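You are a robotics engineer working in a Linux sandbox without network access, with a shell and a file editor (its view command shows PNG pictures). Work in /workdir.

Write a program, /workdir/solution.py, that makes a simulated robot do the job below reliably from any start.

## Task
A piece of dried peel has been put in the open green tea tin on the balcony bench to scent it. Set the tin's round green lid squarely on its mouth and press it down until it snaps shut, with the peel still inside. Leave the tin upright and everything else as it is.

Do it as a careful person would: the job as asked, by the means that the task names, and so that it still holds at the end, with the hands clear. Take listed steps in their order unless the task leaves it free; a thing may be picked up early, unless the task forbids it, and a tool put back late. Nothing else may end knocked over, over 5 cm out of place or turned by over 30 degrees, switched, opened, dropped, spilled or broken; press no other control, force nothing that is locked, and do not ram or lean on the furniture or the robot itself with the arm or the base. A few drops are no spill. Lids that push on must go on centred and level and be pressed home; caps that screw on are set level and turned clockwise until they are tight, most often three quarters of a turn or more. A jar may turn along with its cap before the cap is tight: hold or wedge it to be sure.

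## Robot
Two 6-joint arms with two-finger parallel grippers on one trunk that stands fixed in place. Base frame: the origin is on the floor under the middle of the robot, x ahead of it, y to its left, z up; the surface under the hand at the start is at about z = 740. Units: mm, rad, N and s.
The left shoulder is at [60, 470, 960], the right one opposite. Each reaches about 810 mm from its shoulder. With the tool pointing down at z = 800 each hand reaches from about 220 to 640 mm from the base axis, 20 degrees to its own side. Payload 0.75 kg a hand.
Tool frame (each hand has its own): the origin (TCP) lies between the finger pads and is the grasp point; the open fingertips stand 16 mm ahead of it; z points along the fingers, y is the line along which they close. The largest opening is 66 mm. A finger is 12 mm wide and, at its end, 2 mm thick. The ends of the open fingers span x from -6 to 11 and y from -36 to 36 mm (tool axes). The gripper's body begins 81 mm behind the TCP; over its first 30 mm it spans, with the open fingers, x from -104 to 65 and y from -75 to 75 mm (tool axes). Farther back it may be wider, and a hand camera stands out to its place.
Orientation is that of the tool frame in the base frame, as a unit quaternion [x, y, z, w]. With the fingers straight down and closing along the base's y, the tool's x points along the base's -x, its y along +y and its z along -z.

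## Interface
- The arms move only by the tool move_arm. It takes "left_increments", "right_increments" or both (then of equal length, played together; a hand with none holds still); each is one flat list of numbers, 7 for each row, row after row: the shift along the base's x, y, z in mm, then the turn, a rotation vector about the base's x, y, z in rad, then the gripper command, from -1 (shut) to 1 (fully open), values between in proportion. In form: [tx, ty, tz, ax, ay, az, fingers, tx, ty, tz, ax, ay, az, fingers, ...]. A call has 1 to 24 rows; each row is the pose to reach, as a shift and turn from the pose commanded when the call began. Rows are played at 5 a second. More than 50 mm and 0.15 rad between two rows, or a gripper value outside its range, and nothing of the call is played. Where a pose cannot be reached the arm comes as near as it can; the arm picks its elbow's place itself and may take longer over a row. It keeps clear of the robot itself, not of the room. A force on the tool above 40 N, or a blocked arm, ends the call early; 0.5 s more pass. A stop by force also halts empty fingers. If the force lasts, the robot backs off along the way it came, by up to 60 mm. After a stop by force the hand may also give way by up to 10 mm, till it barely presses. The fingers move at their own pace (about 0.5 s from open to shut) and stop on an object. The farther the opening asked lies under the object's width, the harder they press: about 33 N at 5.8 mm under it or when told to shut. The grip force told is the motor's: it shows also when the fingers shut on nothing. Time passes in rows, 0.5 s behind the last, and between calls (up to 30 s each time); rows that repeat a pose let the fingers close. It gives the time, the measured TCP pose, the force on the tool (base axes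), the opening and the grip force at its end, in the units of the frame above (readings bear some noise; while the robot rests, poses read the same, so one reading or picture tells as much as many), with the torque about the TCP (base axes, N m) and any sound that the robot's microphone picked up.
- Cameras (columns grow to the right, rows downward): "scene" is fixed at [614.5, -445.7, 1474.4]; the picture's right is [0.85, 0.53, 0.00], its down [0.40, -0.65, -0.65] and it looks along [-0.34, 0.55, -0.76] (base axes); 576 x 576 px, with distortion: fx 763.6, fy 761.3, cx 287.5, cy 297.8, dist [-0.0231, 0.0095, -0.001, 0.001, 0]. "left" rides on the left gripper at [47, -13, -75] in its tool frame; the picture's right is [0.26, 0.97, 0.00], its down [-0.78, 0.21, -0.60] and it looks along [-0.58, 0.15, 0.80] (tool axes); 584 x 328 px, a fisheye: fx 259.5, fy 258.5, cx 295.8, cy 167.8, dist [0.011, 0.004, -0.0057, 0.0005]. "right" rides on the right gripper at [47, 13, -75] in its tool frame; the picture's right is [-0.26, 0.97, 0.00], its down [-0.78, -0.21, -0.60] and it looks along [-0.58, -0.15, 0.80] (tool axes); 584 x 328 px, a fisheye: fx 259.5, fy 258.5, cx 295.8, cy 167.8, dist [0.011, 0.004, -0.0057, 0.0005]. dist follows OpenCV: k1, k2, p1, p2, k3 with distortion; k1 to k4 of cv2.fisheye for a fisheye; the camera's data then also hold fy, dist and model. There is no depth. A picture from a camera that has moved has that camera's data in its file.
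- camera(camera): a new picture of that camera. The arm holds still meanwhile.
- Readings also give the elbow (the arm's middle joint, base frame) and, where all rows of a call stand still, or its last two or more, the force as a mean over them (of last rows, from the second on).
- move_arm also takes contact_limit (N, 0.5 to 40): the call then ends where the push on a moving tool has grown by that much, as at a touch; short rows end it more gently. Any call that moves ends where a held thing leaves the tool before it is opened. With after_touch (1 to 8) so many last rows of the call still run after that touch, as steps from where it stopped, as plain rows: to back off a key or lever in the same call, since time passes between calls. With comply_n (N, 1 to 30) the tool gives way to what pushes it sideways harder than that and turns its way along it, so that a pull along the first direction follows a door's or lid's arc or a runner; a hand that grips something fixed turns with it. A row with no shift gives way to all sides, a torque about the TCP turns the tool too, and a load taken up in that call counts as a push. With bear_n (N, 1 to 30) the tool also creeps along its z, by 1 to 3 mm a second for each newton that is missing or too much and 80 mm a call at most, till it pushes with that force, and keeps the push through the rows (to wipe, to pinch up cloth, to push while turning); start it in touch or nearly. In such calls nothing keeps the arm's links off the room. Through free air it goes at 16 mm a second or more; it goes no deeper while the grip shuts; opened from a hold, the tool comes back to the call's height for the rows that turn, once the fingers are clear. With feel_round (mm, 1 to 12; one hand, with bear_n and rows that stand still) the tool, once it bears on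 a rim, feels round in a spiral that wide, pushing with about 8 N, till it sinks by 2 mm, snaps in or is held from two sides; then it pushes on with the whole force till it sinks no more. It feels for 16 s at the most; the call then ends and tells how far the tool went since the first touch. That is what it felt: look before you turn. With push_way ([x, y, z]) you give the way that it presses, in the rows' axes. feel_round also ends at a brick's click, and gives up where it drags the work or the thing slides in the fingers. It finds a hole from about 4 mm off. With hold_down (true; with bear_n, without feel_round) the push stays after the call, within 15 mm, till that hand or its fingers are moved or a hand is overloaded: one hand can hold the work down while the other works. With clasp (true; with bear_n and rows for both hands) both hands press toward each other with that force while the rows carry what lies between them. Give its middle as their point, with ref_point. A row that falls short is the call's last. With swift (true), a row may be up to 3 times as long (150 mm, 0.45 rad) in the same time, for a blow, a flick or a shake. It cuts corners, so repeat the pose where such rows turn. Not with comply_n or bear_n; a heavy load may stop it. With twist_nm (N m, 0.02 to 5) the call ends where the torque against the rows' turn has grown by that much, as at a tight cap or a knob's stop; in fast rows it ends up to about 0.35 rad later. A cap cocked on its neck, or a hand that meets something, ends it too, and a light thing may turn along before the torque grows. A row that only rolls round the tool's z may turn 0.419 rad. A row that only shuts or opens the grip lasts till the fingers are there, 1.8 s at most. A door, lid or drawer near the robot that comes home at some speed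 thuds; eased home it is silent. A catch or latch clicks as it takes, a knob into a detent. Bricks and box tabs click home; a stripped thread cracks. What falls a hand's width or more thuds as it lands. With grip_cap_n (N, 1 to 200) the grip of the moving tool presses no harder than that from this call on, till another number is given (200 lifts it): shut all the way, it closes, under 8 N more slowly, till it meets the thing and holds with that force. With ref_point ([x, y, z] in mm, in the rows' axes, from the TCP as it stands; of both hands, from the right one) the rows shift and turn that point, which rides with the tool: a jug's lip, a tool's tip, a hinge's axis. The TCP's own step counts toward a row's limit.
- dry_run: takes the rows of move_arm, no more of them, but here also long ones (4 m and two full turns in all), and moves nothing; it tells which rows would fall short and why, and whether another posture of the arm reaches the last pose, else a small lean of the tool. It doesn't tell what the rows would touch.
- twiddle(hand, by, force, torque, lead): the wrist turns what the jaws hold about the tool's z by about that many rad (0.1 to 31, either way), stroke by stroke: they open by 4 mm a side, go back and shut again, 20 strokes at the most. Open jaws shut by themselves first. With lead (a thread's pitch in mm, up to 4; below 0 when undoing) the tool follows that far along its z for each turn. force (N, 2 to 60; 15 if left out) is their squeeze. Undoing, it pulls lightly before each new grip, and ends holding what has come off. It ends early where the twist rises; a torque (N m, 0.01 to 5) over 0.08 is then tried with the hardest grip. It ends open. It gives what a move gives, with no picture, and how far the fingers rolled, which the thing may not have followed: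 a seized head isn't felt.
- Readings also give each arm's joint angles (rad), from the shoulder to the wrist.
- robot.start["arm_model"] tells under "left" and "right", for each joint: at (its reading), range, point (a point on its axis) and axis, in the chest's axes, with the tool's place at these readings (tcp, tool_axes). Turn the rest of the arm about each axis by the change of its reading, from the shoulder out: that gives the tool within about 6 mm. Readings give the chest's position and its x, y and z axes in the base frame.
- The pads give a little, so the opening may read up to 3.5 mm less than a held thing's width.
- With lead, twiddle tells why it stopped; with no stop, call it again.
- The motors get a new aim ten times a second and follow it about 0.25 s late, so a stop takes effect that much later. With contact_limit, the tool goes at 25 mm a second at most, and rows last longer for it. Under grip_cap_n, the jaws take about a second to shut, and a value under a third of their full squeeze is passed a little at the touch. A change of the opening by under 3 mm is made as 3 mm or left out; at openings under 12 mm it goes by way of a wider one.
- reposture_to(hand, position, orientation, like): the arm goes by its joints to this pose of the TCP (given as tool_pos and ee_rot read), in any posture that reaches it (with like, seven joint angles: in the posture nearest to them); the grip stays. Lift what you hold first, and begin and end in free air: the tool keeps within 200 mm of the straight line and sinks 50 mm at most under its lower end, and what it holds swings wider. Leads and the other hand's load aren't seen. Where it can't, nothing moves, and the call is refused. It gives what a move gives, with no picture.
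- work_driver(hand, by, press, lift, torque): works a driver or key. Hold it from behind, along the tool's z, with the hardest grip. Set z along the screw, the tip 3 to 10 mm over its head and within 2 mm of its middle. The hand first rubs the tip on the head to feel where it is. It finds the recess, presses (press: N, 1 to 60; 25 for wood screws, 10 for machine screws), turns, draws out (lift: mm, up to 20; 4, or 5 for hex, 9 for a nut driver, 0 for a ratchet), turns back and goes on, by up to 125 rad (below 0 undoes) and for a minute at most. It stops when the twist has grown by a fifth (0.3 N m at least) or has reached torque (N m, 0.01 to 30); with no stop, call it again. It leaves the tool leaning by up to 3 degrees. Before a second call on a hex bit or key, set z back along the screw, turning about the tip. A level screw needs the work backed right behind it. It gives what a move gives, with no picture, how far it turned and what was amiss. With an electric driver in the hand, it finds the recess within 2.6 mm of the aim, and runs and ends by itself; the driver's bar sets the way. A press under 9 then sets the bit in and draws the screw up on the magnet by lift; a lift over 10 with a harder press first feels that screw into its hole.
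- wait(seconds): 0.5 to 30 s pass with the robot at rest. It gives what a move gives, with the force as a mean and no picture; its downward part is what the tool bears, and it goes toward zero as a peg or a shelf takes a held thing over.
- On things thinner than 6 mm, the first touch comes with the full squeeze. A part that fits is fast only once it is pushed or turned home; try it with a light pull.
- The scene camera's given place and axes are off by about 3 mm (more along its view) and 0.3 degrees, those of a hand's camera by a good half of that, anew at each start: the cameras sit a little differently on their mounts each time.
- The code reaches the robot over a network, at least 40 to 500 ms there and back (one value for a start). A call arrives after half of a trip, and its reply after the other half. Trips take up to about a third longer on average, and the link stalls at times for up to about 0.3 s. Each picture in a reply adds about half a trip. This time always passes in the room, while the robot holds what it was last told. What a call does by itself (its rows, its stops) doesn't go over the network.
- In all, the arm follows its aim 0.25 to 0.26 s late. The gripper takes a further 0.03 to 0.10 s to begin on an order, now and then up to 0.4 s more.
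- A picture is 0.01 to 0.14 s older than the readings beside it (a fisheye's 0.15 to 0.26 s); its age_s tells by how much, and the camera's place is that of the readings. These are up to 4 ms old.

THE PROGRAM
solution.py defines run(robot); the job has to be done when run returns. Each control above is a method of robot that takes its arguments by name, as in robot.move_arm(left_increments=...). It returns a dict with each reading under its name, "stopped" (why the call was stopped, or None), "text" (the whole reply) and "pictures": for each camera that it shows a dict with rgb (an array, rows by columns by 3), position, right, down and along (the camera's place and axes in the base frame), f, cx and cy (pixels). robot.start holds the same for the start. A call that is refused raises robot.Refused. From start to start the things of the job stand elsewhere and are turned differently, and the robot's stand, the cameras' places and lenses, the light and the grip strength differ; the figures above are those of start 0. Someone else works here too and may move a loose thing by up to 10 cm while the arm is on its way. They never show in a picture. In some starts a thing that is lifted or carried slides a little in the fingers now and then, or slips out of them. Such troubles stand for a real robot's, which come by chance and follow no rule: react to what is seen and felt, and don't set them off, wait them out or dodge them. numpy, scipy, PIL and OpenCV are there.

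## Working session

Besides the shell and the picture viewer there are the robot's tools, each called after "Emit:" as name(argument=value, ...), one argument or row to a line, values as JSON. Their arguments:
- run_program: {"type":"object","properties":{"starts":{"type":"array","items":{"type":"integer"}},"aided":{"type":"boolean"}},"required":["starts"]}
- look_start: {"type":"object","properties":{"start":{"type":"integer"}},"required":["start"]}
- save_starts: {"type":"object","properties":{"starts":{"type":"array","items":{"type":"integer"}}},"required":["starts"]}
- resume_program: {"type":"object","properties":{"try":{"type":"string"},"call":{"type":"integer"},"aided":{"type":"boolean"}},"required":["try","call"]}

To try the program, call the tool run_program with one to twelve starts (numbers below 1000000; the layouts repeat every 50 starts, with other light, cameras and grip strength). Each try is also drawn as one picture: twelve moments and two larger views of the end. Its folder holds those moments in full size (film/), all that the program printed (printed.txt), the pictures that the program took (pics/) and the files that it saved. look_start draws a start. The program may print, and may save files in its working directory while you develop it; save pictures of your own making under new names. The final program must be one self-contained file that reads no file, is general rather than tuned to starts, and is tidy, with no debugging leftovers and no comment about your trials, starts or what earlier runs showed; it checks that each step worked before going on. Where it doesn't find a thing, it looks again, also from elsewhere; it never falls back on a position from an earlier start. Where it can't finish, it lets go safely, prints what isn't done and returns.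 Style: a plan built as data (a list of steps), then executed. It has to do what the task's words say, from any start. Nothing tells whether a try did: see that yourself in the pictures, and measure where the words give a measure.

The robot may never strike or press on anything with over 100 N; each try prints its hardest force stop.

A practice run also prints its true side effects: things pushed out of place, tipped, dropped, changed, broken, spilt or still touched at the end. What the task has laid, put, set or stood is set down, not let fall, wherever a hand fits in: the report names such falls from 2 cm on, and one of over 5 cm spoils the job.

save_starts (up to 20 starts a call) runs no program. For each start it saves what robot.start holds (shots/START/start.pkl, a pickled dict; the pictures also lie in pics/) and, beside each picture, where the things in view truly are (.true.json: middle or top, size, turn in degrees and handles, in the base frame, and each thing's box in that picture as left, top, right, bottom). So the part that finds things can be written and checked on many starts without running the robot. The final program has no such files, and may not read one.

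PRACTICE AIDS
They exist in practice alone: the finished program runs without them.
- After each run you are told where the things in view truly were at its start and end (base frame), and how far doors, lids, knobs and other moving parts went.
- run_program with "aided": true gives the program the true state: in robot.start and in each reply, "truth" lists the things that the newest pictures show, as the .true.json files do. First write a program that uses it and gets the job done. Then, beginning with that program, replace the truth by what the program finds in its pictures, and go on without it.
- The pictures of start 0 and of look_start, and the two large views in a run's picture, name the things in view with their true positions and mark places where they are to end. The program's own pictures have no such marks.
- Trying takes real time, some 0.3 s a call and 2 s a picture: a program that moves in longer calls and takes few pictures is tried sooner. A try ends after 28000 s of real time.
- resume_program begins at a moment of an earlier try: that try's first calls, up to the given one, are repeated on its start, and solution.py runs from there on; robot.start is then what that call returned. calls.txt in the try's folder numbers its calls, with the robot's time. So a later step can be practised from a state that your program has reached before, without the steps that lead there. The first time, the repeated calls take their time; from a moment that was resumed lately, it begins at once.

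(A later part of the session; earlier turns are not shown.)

```bash
cd /workdir && sed -n 330,720p solution.py
```

```text
        return 8 < mean[GREEN] < 58 and scatter[GREEN] < 6.5 and mean[WARM] > -28
    return mean[GREEN] > 0


def is_tin(picture, tin, cover, least_shown=0.25):
    """A good, upright fit with a green label between cream bands."""
    if tin.score < 0.6 or tin.shown < least_shown or tin.lean > 14 * DEG:
        return False
    spokes = ring(tin.axis, 48)
    wall = tin.centre + TIN_RADIUS * spokes[spokes @ unit(flat(picture.origin - tin.centre)) > 0.5]
    label, _ = colour(picture, np.vstack([wall - depth * tin.axis for depth in (40, 55, 70, 85)]), cover)
    cream, _ = colour(picture, np.vstack([wall - depth * tin.axis for depth in (20, 121)]), cover)
    return label[GREEN] > cream[GREEN] + 8 and cream[RED] > label[RED] + 10


def green_spots(picture):
    """The rays through the middles of the picture's green patches."""
    green = cv2.GaussianBlur(np.clip(picture.features[..., GREEN], -20, 35), (0, 0), 8)
    rows, columns = np.nonzero((green == cv2.dilate(green, np.ones((25, 25)))) & (green > -5))
    spots = []
    for k in np.argsort(-green[rows, columns]):
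        spot = np.array([columns[k], rows[k]], float)
        if all(norm(spot - other) > 18 for other in spots):
            spots.append(spot)
    return [picture.rays(spot) for spot in spots]


def in_work_area(point):
    return 170 < point[0] < 720 and abs(point[1]) < 450


def spots_at(picture, height):
    points = [picture.origin + ray * (height - picture.origin[2]) / min(ray[2], -1e-3) for ray in green_spots(picture)]
    return [point for point in points if in_work_area(point)]


def best(things):
    return max(filter(None, things), key=lambda thing: thing.merit, default=None)


def search_lid(picture):
    """The lid anywhere in the picture, low on the bench or on the tin, or None."""
    guesses = [Round(point, UP) for height in (20, TIN_HEIGHT) for point in spots_at(picture, BENCH_Z + height)]
    fits = [track(picture, lid_outline, guess, free=(30.0, 15 * DEG)) for guess in guesses]
    return best(lid for lid in fits if is_lid(picture, lid, strict=True) and in_work_area(lid.centre)
                and (-45 < lid.centre[2] - BENCH_Z < 80 or is_tin(picture, tin_under(picture, lid), lid)))


def tin_under(picture, lid):
    return track(picture, tin_outline, Round(lid.centre - 3 * UP, UP), lid)


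def search_tin(picture, cover=None):
    """The tin anywhere in the picture, or None. cover is a lid that may hide a part of it."""
    guesses = [Round(point + 25 * unit(flat(point - picture.origin)) + 72 * UP, UP)
               for point in spots_at(picture, BENCH_Z + TIN_HEIGHT - 72)]
    fits = [track(picture, tin_outline, guess, cover) for guess in guesses]
    if cover is not None and cover.centre[2] > BENCH_Z + 85:
        fits.append(tin_under(picture, cover))
    return best(tin for tin in fits
                if is_tin(picture, tin, cover, 0.35) and abs(tin.centre[2] - BENCH_Z - TIN_HEIGHT) < 45)


@dataclass
class Soap:
    """The bar of soap in the frame of the lid that lies on it."""
    middle: np.ndarray
    yaw: float
    merit: float                        # how well its shape and the yellow of the picture overlap

    def overhang(self, yaw):
        """How far a finger that points along yaw can go under the lid's edge before it meets the soap."""
        depths = np.arange(0.0, 40.0, 0.5)
        free = np.ones(len(depths), bool)
        for side in (-7, 0, 7):
            tips = np.outer(depths - LID_RADIUS, heading(yaw)) + side * heading(yaw + np.pi / 2)
            free &= (np.abs((tips - self.middle) @ about_z(self.yaw))[:, :2] > SOAP_SIZE[:2] / 2).any(1)
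        return depths[-1] if free.all() else depths[np.argmin(free)]


def soap_under(picture, lid):
    """Where the yellow soap fits best under the lid."""
    grid = np.mgrid[-96:97:3, -96:97:3].reshape(2, -1).T
    points = lid.centre + np.c_[grid, np.full(len(grid), -20.0)] @ lid.frame.T
    points = points[picture.visible(points) & ~picture.behind_lid(points, lid)]
    if len(points) < 200:
        return Soap(np.zeros(3), 0.0, 0.0)
    red, green, blue = sample(picture.rgb, picture.project(points)[None])[0].T
    yellow = np.clip((green - blue - np.median(green - blue) - 10) / 16, 0, 1) * (green < 1.02 * red)
    eye, rays = lid.local(picture.origin), (points - picture.origin) @ lid.frame
    top, foot = (eye - rays * (LID_HEIGHT / 2 + depth + eye[2]) / rays[:, 2:] for depth in (1, SOAP_SIZE[2] - 1))

    def overlaps(middles, yaw):
        first, last = ((end @ about_z(yaw))[None, :, :2] - (middles @ about_z(yaw))[:, None, :2] for end in (top, foot))
        crossings = [(s * (SOAP_SIZE[:2] / 2 - 1) - first) / (last - first + 1e-6) for s in (1, -1)]
        inside = np.maximum(np.minimum(*crossings).max(-1), 0) < np.minimum(np.maximum(*crossings).min(-1), 1)
        return inside @ yellow / (inside @ (1 - yellow) + yellow.sum() + 1)

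    middle, yaw = np.zeros(3), 0.0
    for stride, yaws in ((8.0, np.arange(0, 180, 10)), (1.5, np.arange(-8, 9, 2))):
        middles = middle + stride * np.c_[np.mgrid[-4:5, -4:5].reshape(2, -1).T, np.zeros(81)]
        table = np.array([overlaps(middles, yaw + change * DEG) for change in yaws])
        row, column = np.unravel_index(table.argmax(), table.shape)
        middle, yaw = middles[column], yaw + yaws[row] * DEG
    return Soap(middle, yaw, table.max())

# -------------------------------------------------------------------------------------------------- arms

UPPER_ARM, FOREARM, HAND, ELBOW_CRANK = 305.9, 300.0, 200.0, 0.1974
JOINT_LOW = np.array([-3.054, -1.815, 0.035, -3.054, -1.833, -3.054])
JOINT_HIGH = np.array([3.054, 1.222, 3.107, 3.054, 2.199, 3.054])
STIFFNESS = np.array([43.0, 265.0, 227.0, 10.4, 55.0, 10.4]) * 1e3       # N mm / rad
LEAST_STEP = np.array([1.0, 1.0, 1.5, 6.0, 3.0, 8.0]) * 1e-3             # smaller joint motions are left out


class Arm:
    """One arm. Its soft joints sag and stick, so each aim leads the wanted pose by the sag and the friction."""

    def __init__(self, robot, side):
        self.robot, self.side, self.sign = robot, side, -1 if side == "left" else 1
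        self.shoulder = np.array([60.0, -470.0 * self.sign, 960.0])
        self.camera_shift, self.camera_score = np.zeros(3), 0.0
        self.learned = np.zeros((2, 6))         # extra lead of each joint, going down and going up in angle
        self.heard = ""
        self.read(robot.start)
        self.aim, self.grip = (self.p, self.R), WIDE_OPEN

    def read(self, reply):
        self.p = np.array(reply[f"{self.side}_tool_pos"], float)
        self.R = Rotation.from_quat(reply[f"{self.side}_ee_rot"]).as_matrix()
        self.gap = reply[f"{self.side}_finger_gap"]
        self.force = np.array(reply[f"{self.side}_contact_force"], float)
        self.q = np.delete(reply[f"{self.side}_joint angles"], 2)

    def call(self, control, **arguments):
        try:
            reply = getattr(self.robot, control)(**arguments)
        except self.robot.Refused as refusal:
            raise Setback(f"the robot refused a call ({refusal})") from refusal
        self.heard += f" {reply.get('heard') or ''}"
        return reply

    def chain(self, q):
        """Elbow, wrist, TCP and tool axes at these joint angles."""
        waist = about_z(self.sign * q[0])
        elbow = self.shoulder + UPPER_ARM * (waist @ about_y(q[1] + ELBOW_CRANK))[:, 2]
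        forearm = waist @ about_y(q[1] + q[2])
        wrist = elbow + FOREARM * forearm[:, 2]
        tool = forearm @ about_z(self.sign * q[3]) @ about_y(q[4]) @ about_z(self.sign * q[5])
        return elbow, wrist, wrist + HAND * tool[:, 2], tool

    def postures(self, p, R):
        """The joint angles that give this pose, with the wrist bent one way and the other."""
        reach = p - HAND * R[:, 2] - self.shoulder
        length = norm(reach)
        if not 60 < length < UPPER_ARM + FOREARM:
            return []
        middle = np.arctan2(norm(flat(reach)), reach[2])
        upper = middle - np.arccos((UPPER_ARM ** 2 + length ** 2 - FOREARM ** 2) / (2 * UPPER_ARM * length))
        fore = middle + np.arccos((FOREARM ** 2 + length ** 2 - UPPER_ARM ** 2) / (2 * FOREARM * length))
        rest = (about_z(bearing(reach)) @ about_y(fore)).T @ R
        return [np.array([self.sign * bearing(reach), upper - ELBOW_CRANK, fore - upper + ELBOW_CRANK,
                          self.sign * np.arctan2(k * rest[1, 2], k * rest[0, 2]),
                          k * np.arccos(np.clip(rest[2, 2], -1, 1)),
                          self.sign * np.arctan2(k * rest[2, 1], -k * rest[2, 0])]) for k in (1, -1)]

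    def nearest(self, p, R, q):
        """Of the joint angles that give this pose, those nearest to q."""
        options = self.postures(p, R)
        if not options:
            raise Setback(f"the {self.side} hand cannot reach {np.round(p)}")
        return min(options, key=lambda other: np.abs(other - q).sum())

    @staticmethod
    def strain(q):
        """Zero for an easy posture; it grows near the joints' limits and with a straight elbow or wrist."""
        room = np.minimum(q - JOINT_LOW, JOINT_HIGH - q)
        if room.min() < 0.06 or q[2] < 0.55:
            return np.inf
        tight = np.r_[(0.3 - room) / 0.15, (1.15 - q[2]) / 0.35, (0.4 - abs(q[4])) / 0.25]
        return float(np.sum(np.maximum(tight, 0) ** 2) + 0.05 * (q[3] ** 2 + q[5] ** 2))

    def ease(self, p, R, bend=0):
        """The least strain at this pose; with bend, only with the wrist bent that way."""
        return min((self.strain(q) for q in self.postures(p, R) if q[4] * bend >= 0), default=np.inf)

    def lead(self, q, way):
        """What the aim must lie beyond the joints q to keep each moving the given way (-1, 1) or at rest (0)."""
        load = 2.28e-5 * np.dot([0.7, 1, 1], [norm(flat(point - self.shoulder)) for point in self.chain(q)[:3]])
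        sag = np.array([0, -load, -0.0045, 0, -0.003 * np.cos(q[3]), 0])
        friction = np.array([0.002, 0.75 * load, 0.007, 0.003, 0.004, 0.003])
        return sag + way * friction + (self.learned[0] * (1 - way) + self.learned[1] * (1 + way)) / 2

    def send(self, aims, grips):
        """Play aims given as joint angles. Returns why the arm stopped early, or None."""
        poses, last = [], self.aim
        for q, grip in zip(aims, grips):
            p, R = self.chain(q)[2:]
            swing = turn_between(last[1], R)
            count = int(max(norm(p - last[0]) / 45, norm(swing) / 0.13)) + 1
            poses += [(last[0] + (p - last[0]) * k / count, turn(swing * k / count) @ last[1], grip)
                      for k in range(1, count + 1)]
            last = p, R
        for first in range(0, len(poses), 24):
            chunk = poses[first:first + 24]
            rows = [[*(p - self.aim[0]), *turn_between(self.aim[1], R), 2 * grip / WIDE_OPEN - 1]
                    for p, R, grip in chunk]
            reply = self.call("move_arm", **{f"{self.side}_increments": np.ravel(rows).tolist()})
            self.read(reply)
            self.aim, self.grip = chunk[-1][:2], chunk[-1][2]
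            if reply["stopped"]:
                self.aim = self.p, self.R
                return reply["stopped"]
            if "out of reach" in reply["text"]:     # the robot has cut the aim short
                q = self.nearest(self.p, self.R, self.q)
                self.aim = self.chain(q + self.lead(q, np.sign(aims[-1] - aims[0])))[2:]
        return None

    def follow(self, poses, grips=None, free=True):
        """Move through the poses, one a row. Only moves in free air teach the lead."""
        path = [self.nearest(self.p, self.R, self.q)]
        for p, R in poses:
            path.append(self.nearest(p, R, path[-1]))
        path = np.array(path)
        steps = np.diff(path, axis=0)
        if np.abs(steps).max() > 1.2 or (path < JOINT_LOW).any() or (path > JOINT_HIGH).any():
            raise Setback(f"the {self.side} arm's joints do not allow this move")
        moving = np.ptp(path, axis=0) > LEAST_STEP
        ways = np.sign(steps) * moving
        grips = [self.grip] * len(poses) if grips is None else list(grips)
        aims = [q + self.lead(q, way) for q, way in zip([*path, path[-1]], [ways[0], *ways, ways[-1]])]
        stopped = self.send(aims, [self.grip, *grips, grips[-1]])
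        if stopped:
            raise Setback(stopped)
        if free and norm(poses[-1][0] - self.p) < 15:
            missed = (path[-1] - self.nearest(self.p, self.R, self.q)) * moving * (ways[0] == ways[-1])
            side, joints = (ways[-1] > 0).astype(int), np.arange(6)
            self.learned[side, joints] = np.clip(self.learned[side, joints] + 0.5 * missed, -0.012, 0.012)

    def glide(self, p, R=None, grip=None, pace=25.0, free=True):
        """A straight move at pace mm a row."""
        R = self.R if R is None else R
        swing = turn_between(self.R, R)
        count = int(max(norm(p - self.p) / pace, norm(swing) / min(0.012 * pace, 0.11))) + 1
        poses = [(self.p + (p - self.p) * k / count, turn(swing * k / count) @ self.R) for k in range(1, count + 1)]
        self.follow(poses, None if grip is None else [grip] * count, free)

    def settle(self, p, R=None, grip=None, pace=15.0, within=1.3):
        """A straight move, and small further ones until the reading is there."""
        R = self.R if R is None else R
        for _ in range(4):
            self.glide(p, R, grip, pace)
            if norm(p - self.p) < within:
                return
        if norm(p - self.p) > within + 3:
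            raise Setback(f"the {self.side} hand does not get to its place")

    def set_grip(self, *grips):
        """Stand still while the fingers go through these openings, one a row."""
        self.follow([(self.p, self.R)] * len(grips), grips, free=False)

    def bear(self, p, R, force):
        """Push at pose p, R with this force by winding up each joint as far as its share of the load asks."""
        q = self.nearest(p, R, self.q)
        levers = np.array([self.chain(q + 1e-4 * e)[2] - self.chain(q)[2] for e in np.eye(6)]) / 1e-4
        aim = q + self.lead(q, np.zeros(6)) + levers @ force / STIFFNESS
        return self.send([aim] * 3, [self.grip] * 3)

    def swing_to(self, p, R, retries=3):
        """A long move by the joints, in free air, to the easiest posture for the pose."""
        q = min(self.postures(p, R), key=self.strain, default=None)
        if q is None:
            raise Setback(f"the {self.side} hand cannot reach {np.round(p)}")
        aim = self.chain(q + self.lead(q, np.sign(q - self.q)))[2:]
        try:
            reply = self.call("reposture_to", hand=self.side, position=aim[0].tolist(),
                              orientation=Rotation.from_matrix(aim[1]).as_quat().tolist(),
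                              like=np.insert(q, 2, 0).tolist())
        except Setback:
            if not retries:
                raise
            self.glide(self.p + 30 * unit(flat(p - self.p)) + 15 * UP)
            return self.swing_to(p, R, retries - 1)
        self.read(reply)
        self.aim = (self.p, self.R) if reply["stopped"] else aim
        if reply["stopped"]:
            raise Setback(reply["stopped"])

    def look(self):
        """A new picture. The open fingers in it show where the camera truly sits on the hand."""
        data = self.call("camera", camera=self.side)["pictures"][self.side]
        picture = Picture(data, self)
        if self.gap > WIDE_OPEN - 1 and self.camera_score < 0.95:
            hand = track(picture, finger_outline, Round(self.p, UP), doubt=8.0, free=(3.0, 1e-4))
            if hand.score > max(self.camera_score, 0.75):
                self.camera_shift, self.camera_score = self.camera_shift - (hand.centre - self.p) @ self.R, hand.score
                picture = Picture(data, self)
        return picture


# --------------------------------------------------------------------------------------------------- job

FINGER_X = 2.0                          # the middle of a fingertip along the tool's x
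FINGERTIP = np.array([FINGER_X, 0.0, TIP_Z])
SHUT_FINGER_CORNERS = np.array([[x, side * y, z] for side in (-1, 1) for x, y, z in
                                ((-3.5, 2.5, 15.0), (8.3, 2.5, 15.0), (-5.5, 4.5, 8.5), (10.5, 4.5, 8.5))])
HAND_BOXES = np.array([[[-20, -35, -81], [20, 35, 16]],
                       [[-104, -75, -150], [75, 75, -70]],
                       [[-45, -45, -250], [45, 45, -150]]])
PINCH_DEPTH = 7.5                       # how far the fingers go in from the lid's edge
PINCH_PITCH, CARRY_PITCH, LAY_PITCH = 26 * DEG, 14 * DEG, 4 * DEG
# The lower finger raises the lid's edge while the hand levels and shuts: rise, pitch in degrees, opening.
LIFT = ((4, 23, 16), (8, 20, 16), (11, 17, 12.5), (14, 14, 9), (16, 14, 0), (18, 14, 0), (24, 14, 0))
WALL_MARGIN = 8.0                       # between the lower fingertip and the tin as the lid is let go
CARRY_Z, CLEAR_Z = BENCH_Z + TIN_HEIGHT + 95, BENCH_Z + 270
VIEWPOINTS = ((300, 150, 73), (250, 150, 85), (340, 190, 62), (330, 290, 72), (240, 260, 80))   # x, y, pitch


def clearance(p, R, tin):
    """The least distance between a hand at this pose and the tin."""
    wall = np.vstack([tin.centre + TIN_RADIUS * ring(UP, 16) - depth * UP for depth in np.linspace(0, TIN_HEIGHT, 5)])
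    local = ((wall - p) @ R)[:, None]
    return float(np.linalg.norm(local - np.clip(local, HAND_BOXES[:, 0], HAND_BOXES[:, 1]), axis=-1).min())


def holding(point, R, tool_point=FINGERTIP):
    """The pose that brings a point of the tool to a point of the room."""
    return point - R @ tool_point, R


def grips_lid(arm):
    return arm.grip == 0 and 3 < arm.gap < 14


def is_square(offset, axis):
    return norm(flat(axis)) < 3 * DEG and norm(flat(offset)) < 2.4


class Job:
    """The steps of the job. tin, lid and soap are their latest sightings."""

    def __init__(self, robot):
        self.arms = [Arm(robot, "left"), Arm(robot, "right")]
        self.tin = self.lid = self.soap = None
        self.carrier = self.worker = self.watcher = None
        self.lift = []                      # the poses through which the lid was lifted

    @property
    def snapped(self):
        return any("snap" in arm.heard for arm in self.arms)

    def other(self, arm):
        return self.arms[arm is self.arms[0]]

    # ---- looking

    def survey(self):
        """Find the tin and the lid from above, from as many places as it takes. Tells where the lid is."""
        tins, lids, soaps = [], [], []
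        for x, y, pitch in VIEWPOINTS:
            for arm in self.arms:
                if arm is not self.carrier:
                    aside = -arm.sign * (y + (170 if self.carrier else 0))
                    arm.swing_to(np.array([x, aside, 1070.0]), attitude(0, pitch * DEG))
                    if arm.grip < WIDE_OPEN:
                        arm.set_grip(WIDE_OPEN, WIDE_OPEN)
            for picture in [arm.look() for arm in self.arms if arm is not self.carrier]:
                lids.append(None if self.carrier else search_lid(picture))
                tins.append(search_tin(picture, lids[-1]))
                soaps.append(lids[-1] and soap_under(picture, lids[-1]))
            self.tin, self.lid, self.soap = best(tins), best(lids), best(soaps)
            pairs = [(tin, lid) for tin, lid in zip(tins, lids) if tin and lid and min(tin.merit, lid.merit) > 0.7]
            if pairs:                       # the means of sightings that hold both keep the two in true relation
                self.tin.centre, self.lid.centre = np.mean([[tin.centre, lid.centre] for tin, lid in pairs], axis=0)
            if self.tin and self.carrier:
                return IN_THE_HAND
            if self.tin and self.lid and self.lid.centre[2] > BENCH_Z + 85:
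                return ON_THE_TIN
            if self.tin and self.lid and self.soap.merit > 0.55 and min(self.tin.shown, self.lid.shown) > 0.7:
                return ON_THE_SOAP
        if not (self.tin and self.lid):
            raise Setback(f"the {'lid' if self.tin else 'tin'} is not in sight")
        if self.soap.merit < 0.4:
            raise Setback("the lid lies off the soap, where no finger can get under it")
        return ON_THE_SOAP

    def see_lid(self, picture, doubt=30.0):
        lid = track(picture, lid_outline, self.lid, doubt=doubt, free=(30.0, 8 * DEG))
        lid = lid if is_lid(picture, lid) else search_lid(picture)
        if lid is None:
            raise Setback("the lid is not where it was")
```

```bash
cd /workdir && sed -n 720,1089p solution.py
```

```text
            raise Setback("the lid is not where it was")
        self.lid = lid
        return lid

    def find_lid(self, arm, places):
        """Look for the lid from one place after another. Gives the picture that shows it."""
        for p in places:
            arm.glide(p)
            picture = arm.look()
            with suppress(Setback):
                self.see_lid(picture, doubt=40)
                return picture
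        raise Setback("the lid is not where it was")

    def see_tin(self, picture, cover, doubt=30.0):
        tin = track(picture, tin_outline, self.tin, cover, doubt)
        tin = tin if is_tin(picture, tin, cover) else search_tin(picture, cover)
        if tin is None:
            raise Setback("the tin is not where it was")
        self.tin = tin
        return tin

    def see_held_lid(self, arm, picture):
        """The lid between the fingers; it droops from them by an angle that varies."""
        if not grips_lid(arm):
            raise Setback("the lid is not in the fingers")
        down, ahead = -arm.sign * arm.R[:, 1], arm.R[:, 2]
        edge = arm.p + arm.R @ FINGERTIP - (PINCH_DEPTH + 3) * ahead
        guesses = [Round(edge + LID_RADIUS * (np.cos(droop) * ahead + np.sin(droop) * down),
                         np.sin(droop) * ahead - np.cos(droop) * down) for droop in np.arange(2, 40, 7) * DEG]
        lid = best(fit(picture, lid_outline, guess, free=(4.0, 8 * DEG), reaches=(12, 8, 6, 4, 3, 2, 2))
                   for guess in guesses)
        if lid.score < 0.4:
            raise Setback("the lid cannot be made out in the fingers")
        # Seen edge on, its distance is uncertain; but its edge has to be between the fingers.
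        beyond = (lid.centre - edge) @ ahead - LID_RADIUS * np.sqrt(1 - (lid.axis @ ahead) ** 2)
        sight = lid.centre - picture.origin
        lid.centre = lid.centre - sight * (beyond - np.clip(beyond, -4, 3)) / (sight @ ahead)
        return lid

    def see_lid_on_tin(self, picture):
        """The lid's offset and tilt from the tin's mouth in one picture, and the weight that they deserve."""
        shift = self.tin.centre - self.lid.centre
        lid = self.see_lid(picture)
        self.tin = Round(lid.centre + shift, self.tin.axis)
        tin = self.see_tin(picture, lid)
        if norm(lid.centre - tin.centre) > 45:
            raise Setback("the lid is not on the tin")
        sight = unit(tin.centre - picture.origin)
        floor = np.diag(np.repeat([0.3, 0.3 * DEG], 3) ** 2)
        floor[:3, :3] += np.outer(sight, sight) * (0.012 * norm(tin.centre - picture.origin)) ** 2
        return np.r_[tin.local(lid.centre), lid.axis @ tin.frame], np.linalg.inv(4 * (lid.spread + tin.spread) + floor)

    def measure_seat(self):
        """The lid's offset from the middle of the mouth and its axis, from both hands' cameras together."""
        self.worker.glide(*self.viewpoint(self.worker, 115, 60), grip=WIDE_OPEN)
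        views = []
        for arm in (self.watcher, self.worker):
            try:
                views.append(self.see_lid_on_tin(arm.look()))
            except Setback:
                if arm is self.worker and not views:
                    raise
        views.append((np.array([0, 0, 1.5, 0, 0, 1]), np.diag([0, 0, 0.3, 0, 0, 0])))   # it rests on the rim
        seat = np.linalg.solve(sum(weight for _, weight in views), sum(weight @ state for state, weight in views))
        return seat[:3], unit(seat[3:])

    # ---- choosing an arm and a way to come in

    def lay_yaw(self, arm, bend):
        """The cost and the yaw of the easiest way for this arm to lay the lid on the tin."""
        options = []
        for yaw in np.arange(-80, 81, 5) * DEG:
            R = attitude(yaw, LAY_PITCH, arm.sign * np.pi / 2)
            places = (self.tin.centre - back * heading(yaw) + height * UP for back, height in ((55, 5), (120, 80)))
            options.append((sum(arm.ease(p, R, bend) for p in places) + 1.5 * yaw ** 2, yaw))
        return min(options)

    def pinch_way(self):
        """The arm and the yaw that suit both the lid's overhang and the way on to the tin."""
        options = []
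        for arm in self.arms:
            onward = {bend: self.lay_yaw(arm, bend)[0] for bend in (-1, 1)}
            for yaw in np.arange(-100, 101, 5) * DEG:
                R, room = attitude(yaw, PINCH_PITCH, arm.sign * np.pi / 2), self.soap.overhang(yaw)
                p = self.lid.centre - 50 * heading(yaw) + 8 * UP
                q = min(arm.postures(p, R), key=arm.strain, default=None)
                if q is None or room < PINCH_DEPTH + 2:
                    continue
                near = min(clearance(p - back * R[:, 2], R, self.tin) for back in (0, 70))
                if near > 10:
                    cost = arm.strain(q) + onward[np.sign(q[4])] + 1.5 * yaw ** 2
                    options.append((cost + 0.3 * max(15 - room, 0) + 0.1 * max(35 - near, 0), yaw, arm))
        cost, yaw, arm = min(options, key=lambda option: option[0], default=(np.inf, 0, None))
        if not np.isfinite(cost):
            raise Setback("no hand can get at the lid's edge")
        return arm, yaw

    def stance(self, way=None):
        """The arm and the attitude for work on the lid: steep to press it, leaning back from a push this way."""
        options, spots = [], [self.tin.centre] + ([] if way is None else [self.tin.centre - 80 * way + 25 * UP])
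        for arm in self.arms:
            for swing, pitch in product(np.arange(-40, 41, 10) * DEG, np.arange(24, 73, 3) * DEG):
                R = attitude(bearing(self.tin.centre - arm.shoulder) + swing, pitch)
                overhang = 0 if way is None else max(0.1 - R[:, 2] @ way, 0)
                cost = 3 * max(arm.ease(*holding(spot, R), bend=1) for spot in spots)
                cost += 3 * swing ** 2 + 8 * (pitch - 80 * DEG) ** 2 + 20 * overhang ** 2 + 0.7 * (arm is self.watcher)
                options.append((cost, arm, R))
        cost, arm, R = min(options, key=lambda option: option[0])
        if not np.isfinite(cost):
            raise Setback("the tin is out of reach")
        return arm, R

    def viewpoint(self, arm, back, height):
        """A pose with a good view of the tin's mouth, at least this far back from it and this high over it."""
        yaw = bearing(self.tin.centre - arm.shoulder)
        R = attitude(yaw, (68 - back / 20) * DEG)
        over = at_height(self.tin.centre, BENCH_Z + TIN_HEIGHT + height)
        places = [over - distance * heading(yaw) for distance in range(back, 420, 15)]
        return next((p for p in places if arm.ease(p, R) < 2), places[-1]), R

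    def park(self, arm):
        arm.swing_to(np.array([290.0, -arm.sign * 380.0, 1080.0]), attitude(arm.sign * 20 * DEG, 75 * DEG))

    # ---- the steps

    def pinch(self):
        """Take the lid by its overhang, one finger over it and one under it, and lift it."""
        arm, yaw = self.pinch_way()
        level, contact = attitude(yaw, PINCH_PITCH, arm.sign * np.pi / 2), FINGERTIP - [0, 0, PINCH_DEPTH]

        def pose(back):
            edge = self.lid.place(-LID_RADIUS * heading(yaw) - LID_HEIGHT / 2 * UP)
            return holding(edge, self.lid.frame @ level, contact + [0, -arm.sign * 9, back])

        self.park(self.other(arm))
        self.lid = Round(self.lid.centre, UP)
        arm.swing_to(at_height(pose(70)[0], CLEAR_Z), level)
        lookouts = [pose(70)[0] + side * level[:, 0] + up * UP for side, up in ((20, 55), (60, 75), (-10, 90))]
        soap = soap_under(self.find_lid(arm, lookouts), self.lid)
        if soap.merit < 0.3 or soap.overhang(yaw) < PINCH_DEPTH - 3:
            raise Setback("the lid has been moved")
        for back in (60, 28, 12):
            for _ in range(3):
                expected = self.lid.centre
                arm.settle(*pose(back), grip=30 if back < 30 else None, within=3 if back > 12 else 1.3)
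                miss = norm(self.see_lid(arm.look(), doubt=15).centre - expected)
                if miss > 15 + back / 3:
                    raise Setback("the lid has been moved")
                if miss < 3 + back / 6:
                    break
        arm.settle(*pose(0), pace=4)
        expected = self.lid.centre
        if norm(self.see_lid(arm.look(), doubt=10).centre - expected) > 10:
            raise Setback("the lid has been moved")
        if norm(pose(0)[0] - arm.p) > 2:
            arm.settle(*pose(0), pace=4)
        arm.set_grip(22, 16)
        edge, frame = arm.p + arm.R @ contact, self.lid.frame
        self.lift = [holding(edge + rise * UP, frame @ attitude(yaw, pitch * DEG, arm.sign * np.pi / 2), contact)
                     for rise, pitch, _ in LIFT]
        self.carrier = arm
        arm.follow(self.lift, [grip for *_, grip in LIFT], free=False)
        arm.glide(at_height(arm.p + 15 * unit(arm.p - self.tin.centre), CARRY_Z), pace=15)
        self.see_held_lid(arm, arm.look())

    def lay(self):
        """Lay the lid on the mouth with the lower fingertip just outside the tin, and let go."""
        arm = self.carrier
        roll, tip = arm.sign * np.pi / 2, FINGERTIP - [0, arm.sign * 4, 0]

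        def come_near():
            cost, yaw = self.lay_yaw(arm, np.sign(arm.q[4]))
            if not np.isfinite(cost):
                raise Setback("the tin is out of reach")
            before_tin = at_height(self.tin.centre - 120 * heading(yaw), CARRY_Z)
            arm.glide(before_tin, attitude(yaw, CARRY_PITCH, roll), pace=18)
            return yaw

        def sight(doubt, most):
            picture = arm.look()
            lid, before = self.see_held_lid(arm, picture), self.tin.centre
            miss = norm(self.see_tin(picture, lid, doubt).centre - before)
            if miss > most:
                raise Setback("the tin has been moved")
            return (lid.centre - arm.p) @ arm.R, lid.axis @ arm.R, miss

        def pose(back, height):
            R = self.tin.frame @ attitude(yaw, LAY_PITCH, roll)
            lid, axis = (R @ (centre - tip)) @ self.tin.frame, (R @ normal) @ self.tin.frame
            off_centre = TIN_RADIUS + WALL_MARGIN - lid @ ahead
            lowest = lid[2] - LID_HEIGHT / 2 - (axis @ ahead) * np.clip(34 - 1.2 * off_centre, 15, 43)
            spot = -(TIN_RADIUS + WALL_MARGIN + back) * ahead - (lid @ aside) * aside + (height - lowest) * UP
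            return holding(self.tin.place(spot), R, tip)

        self.tin = Round(self.tin.centre, UP)
        for _ in range(3):
            yaw = come_near()
            centre, normal, miss = sight(45, np.inf)
            if miss < 45:
                break
        ahead, aside = heading(yaw), heading(yaw + np.pi / 2)
        for back, height in ((15, 48), (3, 24), (0, 9)):
            for _ in range(3):
                arm.settle(*pose(back, height), within=1.3 + height / 15)
                centre, normal, miss = sight(15, 15 + height / 3)
                if miss < 1.5 + height / 5:
                    break
        arm.glide(*pose(0, -1), pace=3, free=False)
        self.let_go(arm, ahead)

    def let_go(self, arm, ahead):
        """Open, and sink the lower finger beside the tin till the lid is off it; only then draw it out."""
        arm.set_grip(9, 12.5, 16, 20, 25, 32, 40, 48, 57, WIDE_OPEN)
        self.carrier = None
        low_tip, R = FINGERTIP - [0, arm.sign * WIDE_OPEN / 2, 0], arm.R
        for _ in range(4):
            spot = self.tin.local(arm.p + arm.R @ low_tip)
            if spot[2] > -8:
                arm.glide(*holding(self.tin.place(flat(spot) - 12 * UP), R, low_tip), pace=4, free=False)
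                spot = self.tin.local(arm.p + arm.R @ low_tip)
            if spot[2] < -6:
                break
            arm.glide(arm.p - 6 * ahead + 2 * UP, R, pace=3, free=False)    # the fingertip stands on the rim
        arm.glide(*holding(self.tin.place(flat(spot) - 2 * ahead - 27 * UP), R, low_tip), pace=4, free=False)
        arm.glide(arm.p - 45 * ahead, pace=6, free=False)
        self.lid = Round(self.tin.place(-18 * ahead + 2 * UP), self.tin.frame @ unit(UP - 0.2 * ahead))
        if norm(self.see_lid(arm.look()).centre - self.tin.centre) > 45:
            raise Setback("the lid has not stayed on the tin")
        arm.glide(arm.p - 30 * ahead + 40 * UP)
        arm.glide(at_height(arm.p - 20 * ahead, CLEAR_Z))

    def take_posts(self, worker=None):
        """One hand goes to work at the tin; the other watches from the side."""
        self.worker = worker or self.stance()[0]
        self.watcher = self.other(self.worker)
        self.watcher.swing_to(*self.viewpoint(self.watcher, 230, 130))
        p, R = self.viewpoint(self.worker, 115, 60)
        self.worker.swing_to(at_height(p, CLEAR_Z), R)

    def hover(self, way=None):
        """Bring the shut fingertips of the better placed hand over the middle of the lid and see the lid from there."""
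        arm, R = self.stance(way)
        if arm is not self.worker:
            self.withdraw()
            self.take_posts(arm)
            self.measure_seat()
        for height in (42, 22):
            arm.settle(*holding(self.lid.centre + height * UP, R), grip=0, within=3)
            expected = self.lid.centre
            shift = self.see_lid(arm.look(), doubt=15).centre - expected
            self.tin.centre = self.tin.centre + shift
            if norm(shift) > 12 + height / 2:
                raise Setback("the tin has been moved")
        return arm, R

    def nudge(self, offset, axis):
        """A lid off its seat hangs down where it juts out: push that edge in, level, till its skirt meets the tin."""
        way, off_centre = -unit(flat(offset) + flat(axis) / DEG), norm(flat(offset))
        arm, R = self.hover(way)
        arm.heard = self.watcher.heard = ""     # a lid that is moved has to snap anew
        way, up = self.tin.frame @ way, self.tin.axis
        corner = SHUT_FINGER_CORNERS[np.argmax(SHUT_FINGER_CORNERS @ R.T @ way)]
        travel, drop = (off_centre - 5, 0.5) if off_centre > 10 else (off_centre + 3, 2.5)    # far off, it takes two
        drop += (FINGERTIP - corner) @ R.T @ up + LID_RADIUS * norm(flat(axis))
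        edge = self.lid.centre - LID_RADIUS * way - drop * up
        arm.glide(*holding(edge - 14 * way + 28 * up, R, corner), pace=15)
        arm.settle(*holding(edge - 14 * way, R, corner), pace=8, within=2.5)
        arm.settle(*holding(edge - 6 * way, R, corner), pace=3)
        arm.glide(*holding(edge + travel * way, R, corner), pace=1.5, free=False)
        arm.glide(arm.p - 12 * way, R, pace=4, free=False)
        arm.glide(arm.p + 45 * UP, R, pace=15)

    def centre(self):
        """Nudge the lid until it lies level in its seat."""
        for _ in range(8):
            offset, axis = self.measure_seat()
            if is_square(offset, axis):
                return
            self.nudge(offset, axis)
        raise Setback("the lid does not settle on the mouth")

    def press(self):
        """Press on the middle of the lid, harder and harder, until it snaps."""
        if self.snapped:
            return
        arm, R = self.hover()
        top = self.lid.place(LID_HEIGHT / 2 * UP)
        arm.settle(*holding(top + 7 * UP, R), pace=6, within=2)
        spot, _ = holding(top - UP, R)
        arm.glide(spot, R, pace=3, free=False)
        counter = np.zeros(3)               # the tin rocks with the fingers, so their drift is worked against
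        for force in range(8, 70, 4):
            stopped = arm.bear(at_height(spot + counter, arm.p[2]), R, -force * UP)
            drift = flat(arm.p - spot)
            if stopped or self.snapped or norm(arm.p - spot) > 12:
                break
            counter -= 1.5 * unit(drift) * max(norm(drift) - 0.8, 0)
        arm.glide(arm.p + 45 * UP, R, pace=10, free=False)
        if not self.snapped:
            raise Setback("the lid has not snapped")

    def check(self):
        if not is_square(*self.measure_seat()):
            raise Setback("the lid does not sit square")

    def withdraw(self):
        """Take the hands up and away from everything on the bench."""
        if self.carrier and not grips_lid(self.carrier):
            self.carrier = None
        for arm in self.arms:
            if arm.p[2] < CLEAR_Z - 20:
                with suppress(Setback):
                    if arm is not self.carrier:
                        arm.glide(arm.p - 30 * arm.R[:, 2], pace=10, free=False)
                with suppress(Setback):
                    arm.glide(at_height(arm.p, CLEAR_Z), free=False)

    def put_back(self):
        """Set the lid down on the soap again, the way that it was lifted."""
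        arm, (p, R) = self.carrier, self.lift[-1]
        self.park(self.other(arm))
        arm.glide(at_height(p, CLEAR_Z), R, pace=18)
        arm.settle(p + 15 * UP, R)
        arm.follow(self.lift[::-1], np.linspace(0, 26, len(self.lift)), free=False)
        arm.glide(arm.p - 9 * UP, grip=36, pace=3, free=False)
        arm.glide(arm.p - 25 * unit(flat(arm.R[:, 2])), pace=5, free=False)


# -------------------------------------------------------------------------------------------------- plan

ON_THE_SOAP, IN_THE_HAND, ON_THE_TIN = "on the soap", "in the hand", "on the tin"
STEPS = [
    # what is to be done, how, and where the lid lies if the work can be taken up at this step
    ("lift the lid off the soap", Job.pinch, ON_THE_SOAP),
    ("lay the lid on the tin", Job.lay, IN_THE_HAND),
    ("bring the hands to the tin", Job.take_posts, ON_THE_TIN),
    ("centre the lid on the mouth", Job.centre, None),
    ("press the lid until it snaps", Job.press, None),
    ("see that the lid sits square", Job.check, None),
]
ROUNDS = 7


def make_plan(place):
    """The steps that are left when the lid lies at this place."""
    first = [start for *_, start in STEPS].index(place)
    return [(aim, action) for aim, action, _ in STEPS[first:]]


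def run(robot):
    job = Job(robot)
    plan = make_plan(ON_THE_SOAP)
    for _ in range(ROUNDS):
        try:
            plan = make_plan(job.survey())
            while plan:
                plan[0][1](job)
                plan.pop(0)
        except Setback as setback:
            print(f"Setback: {setback}.")
        job.withdraw()
        if not plan:
            print("The lid is snapped shut on the tin.")
            return
    if job.carrier:
        with suppress(Setback):
            job.put_back()
        job.withdraw()
    print("Not done: " + "; ".join(aim for aim, _ in plan) + ".")
```

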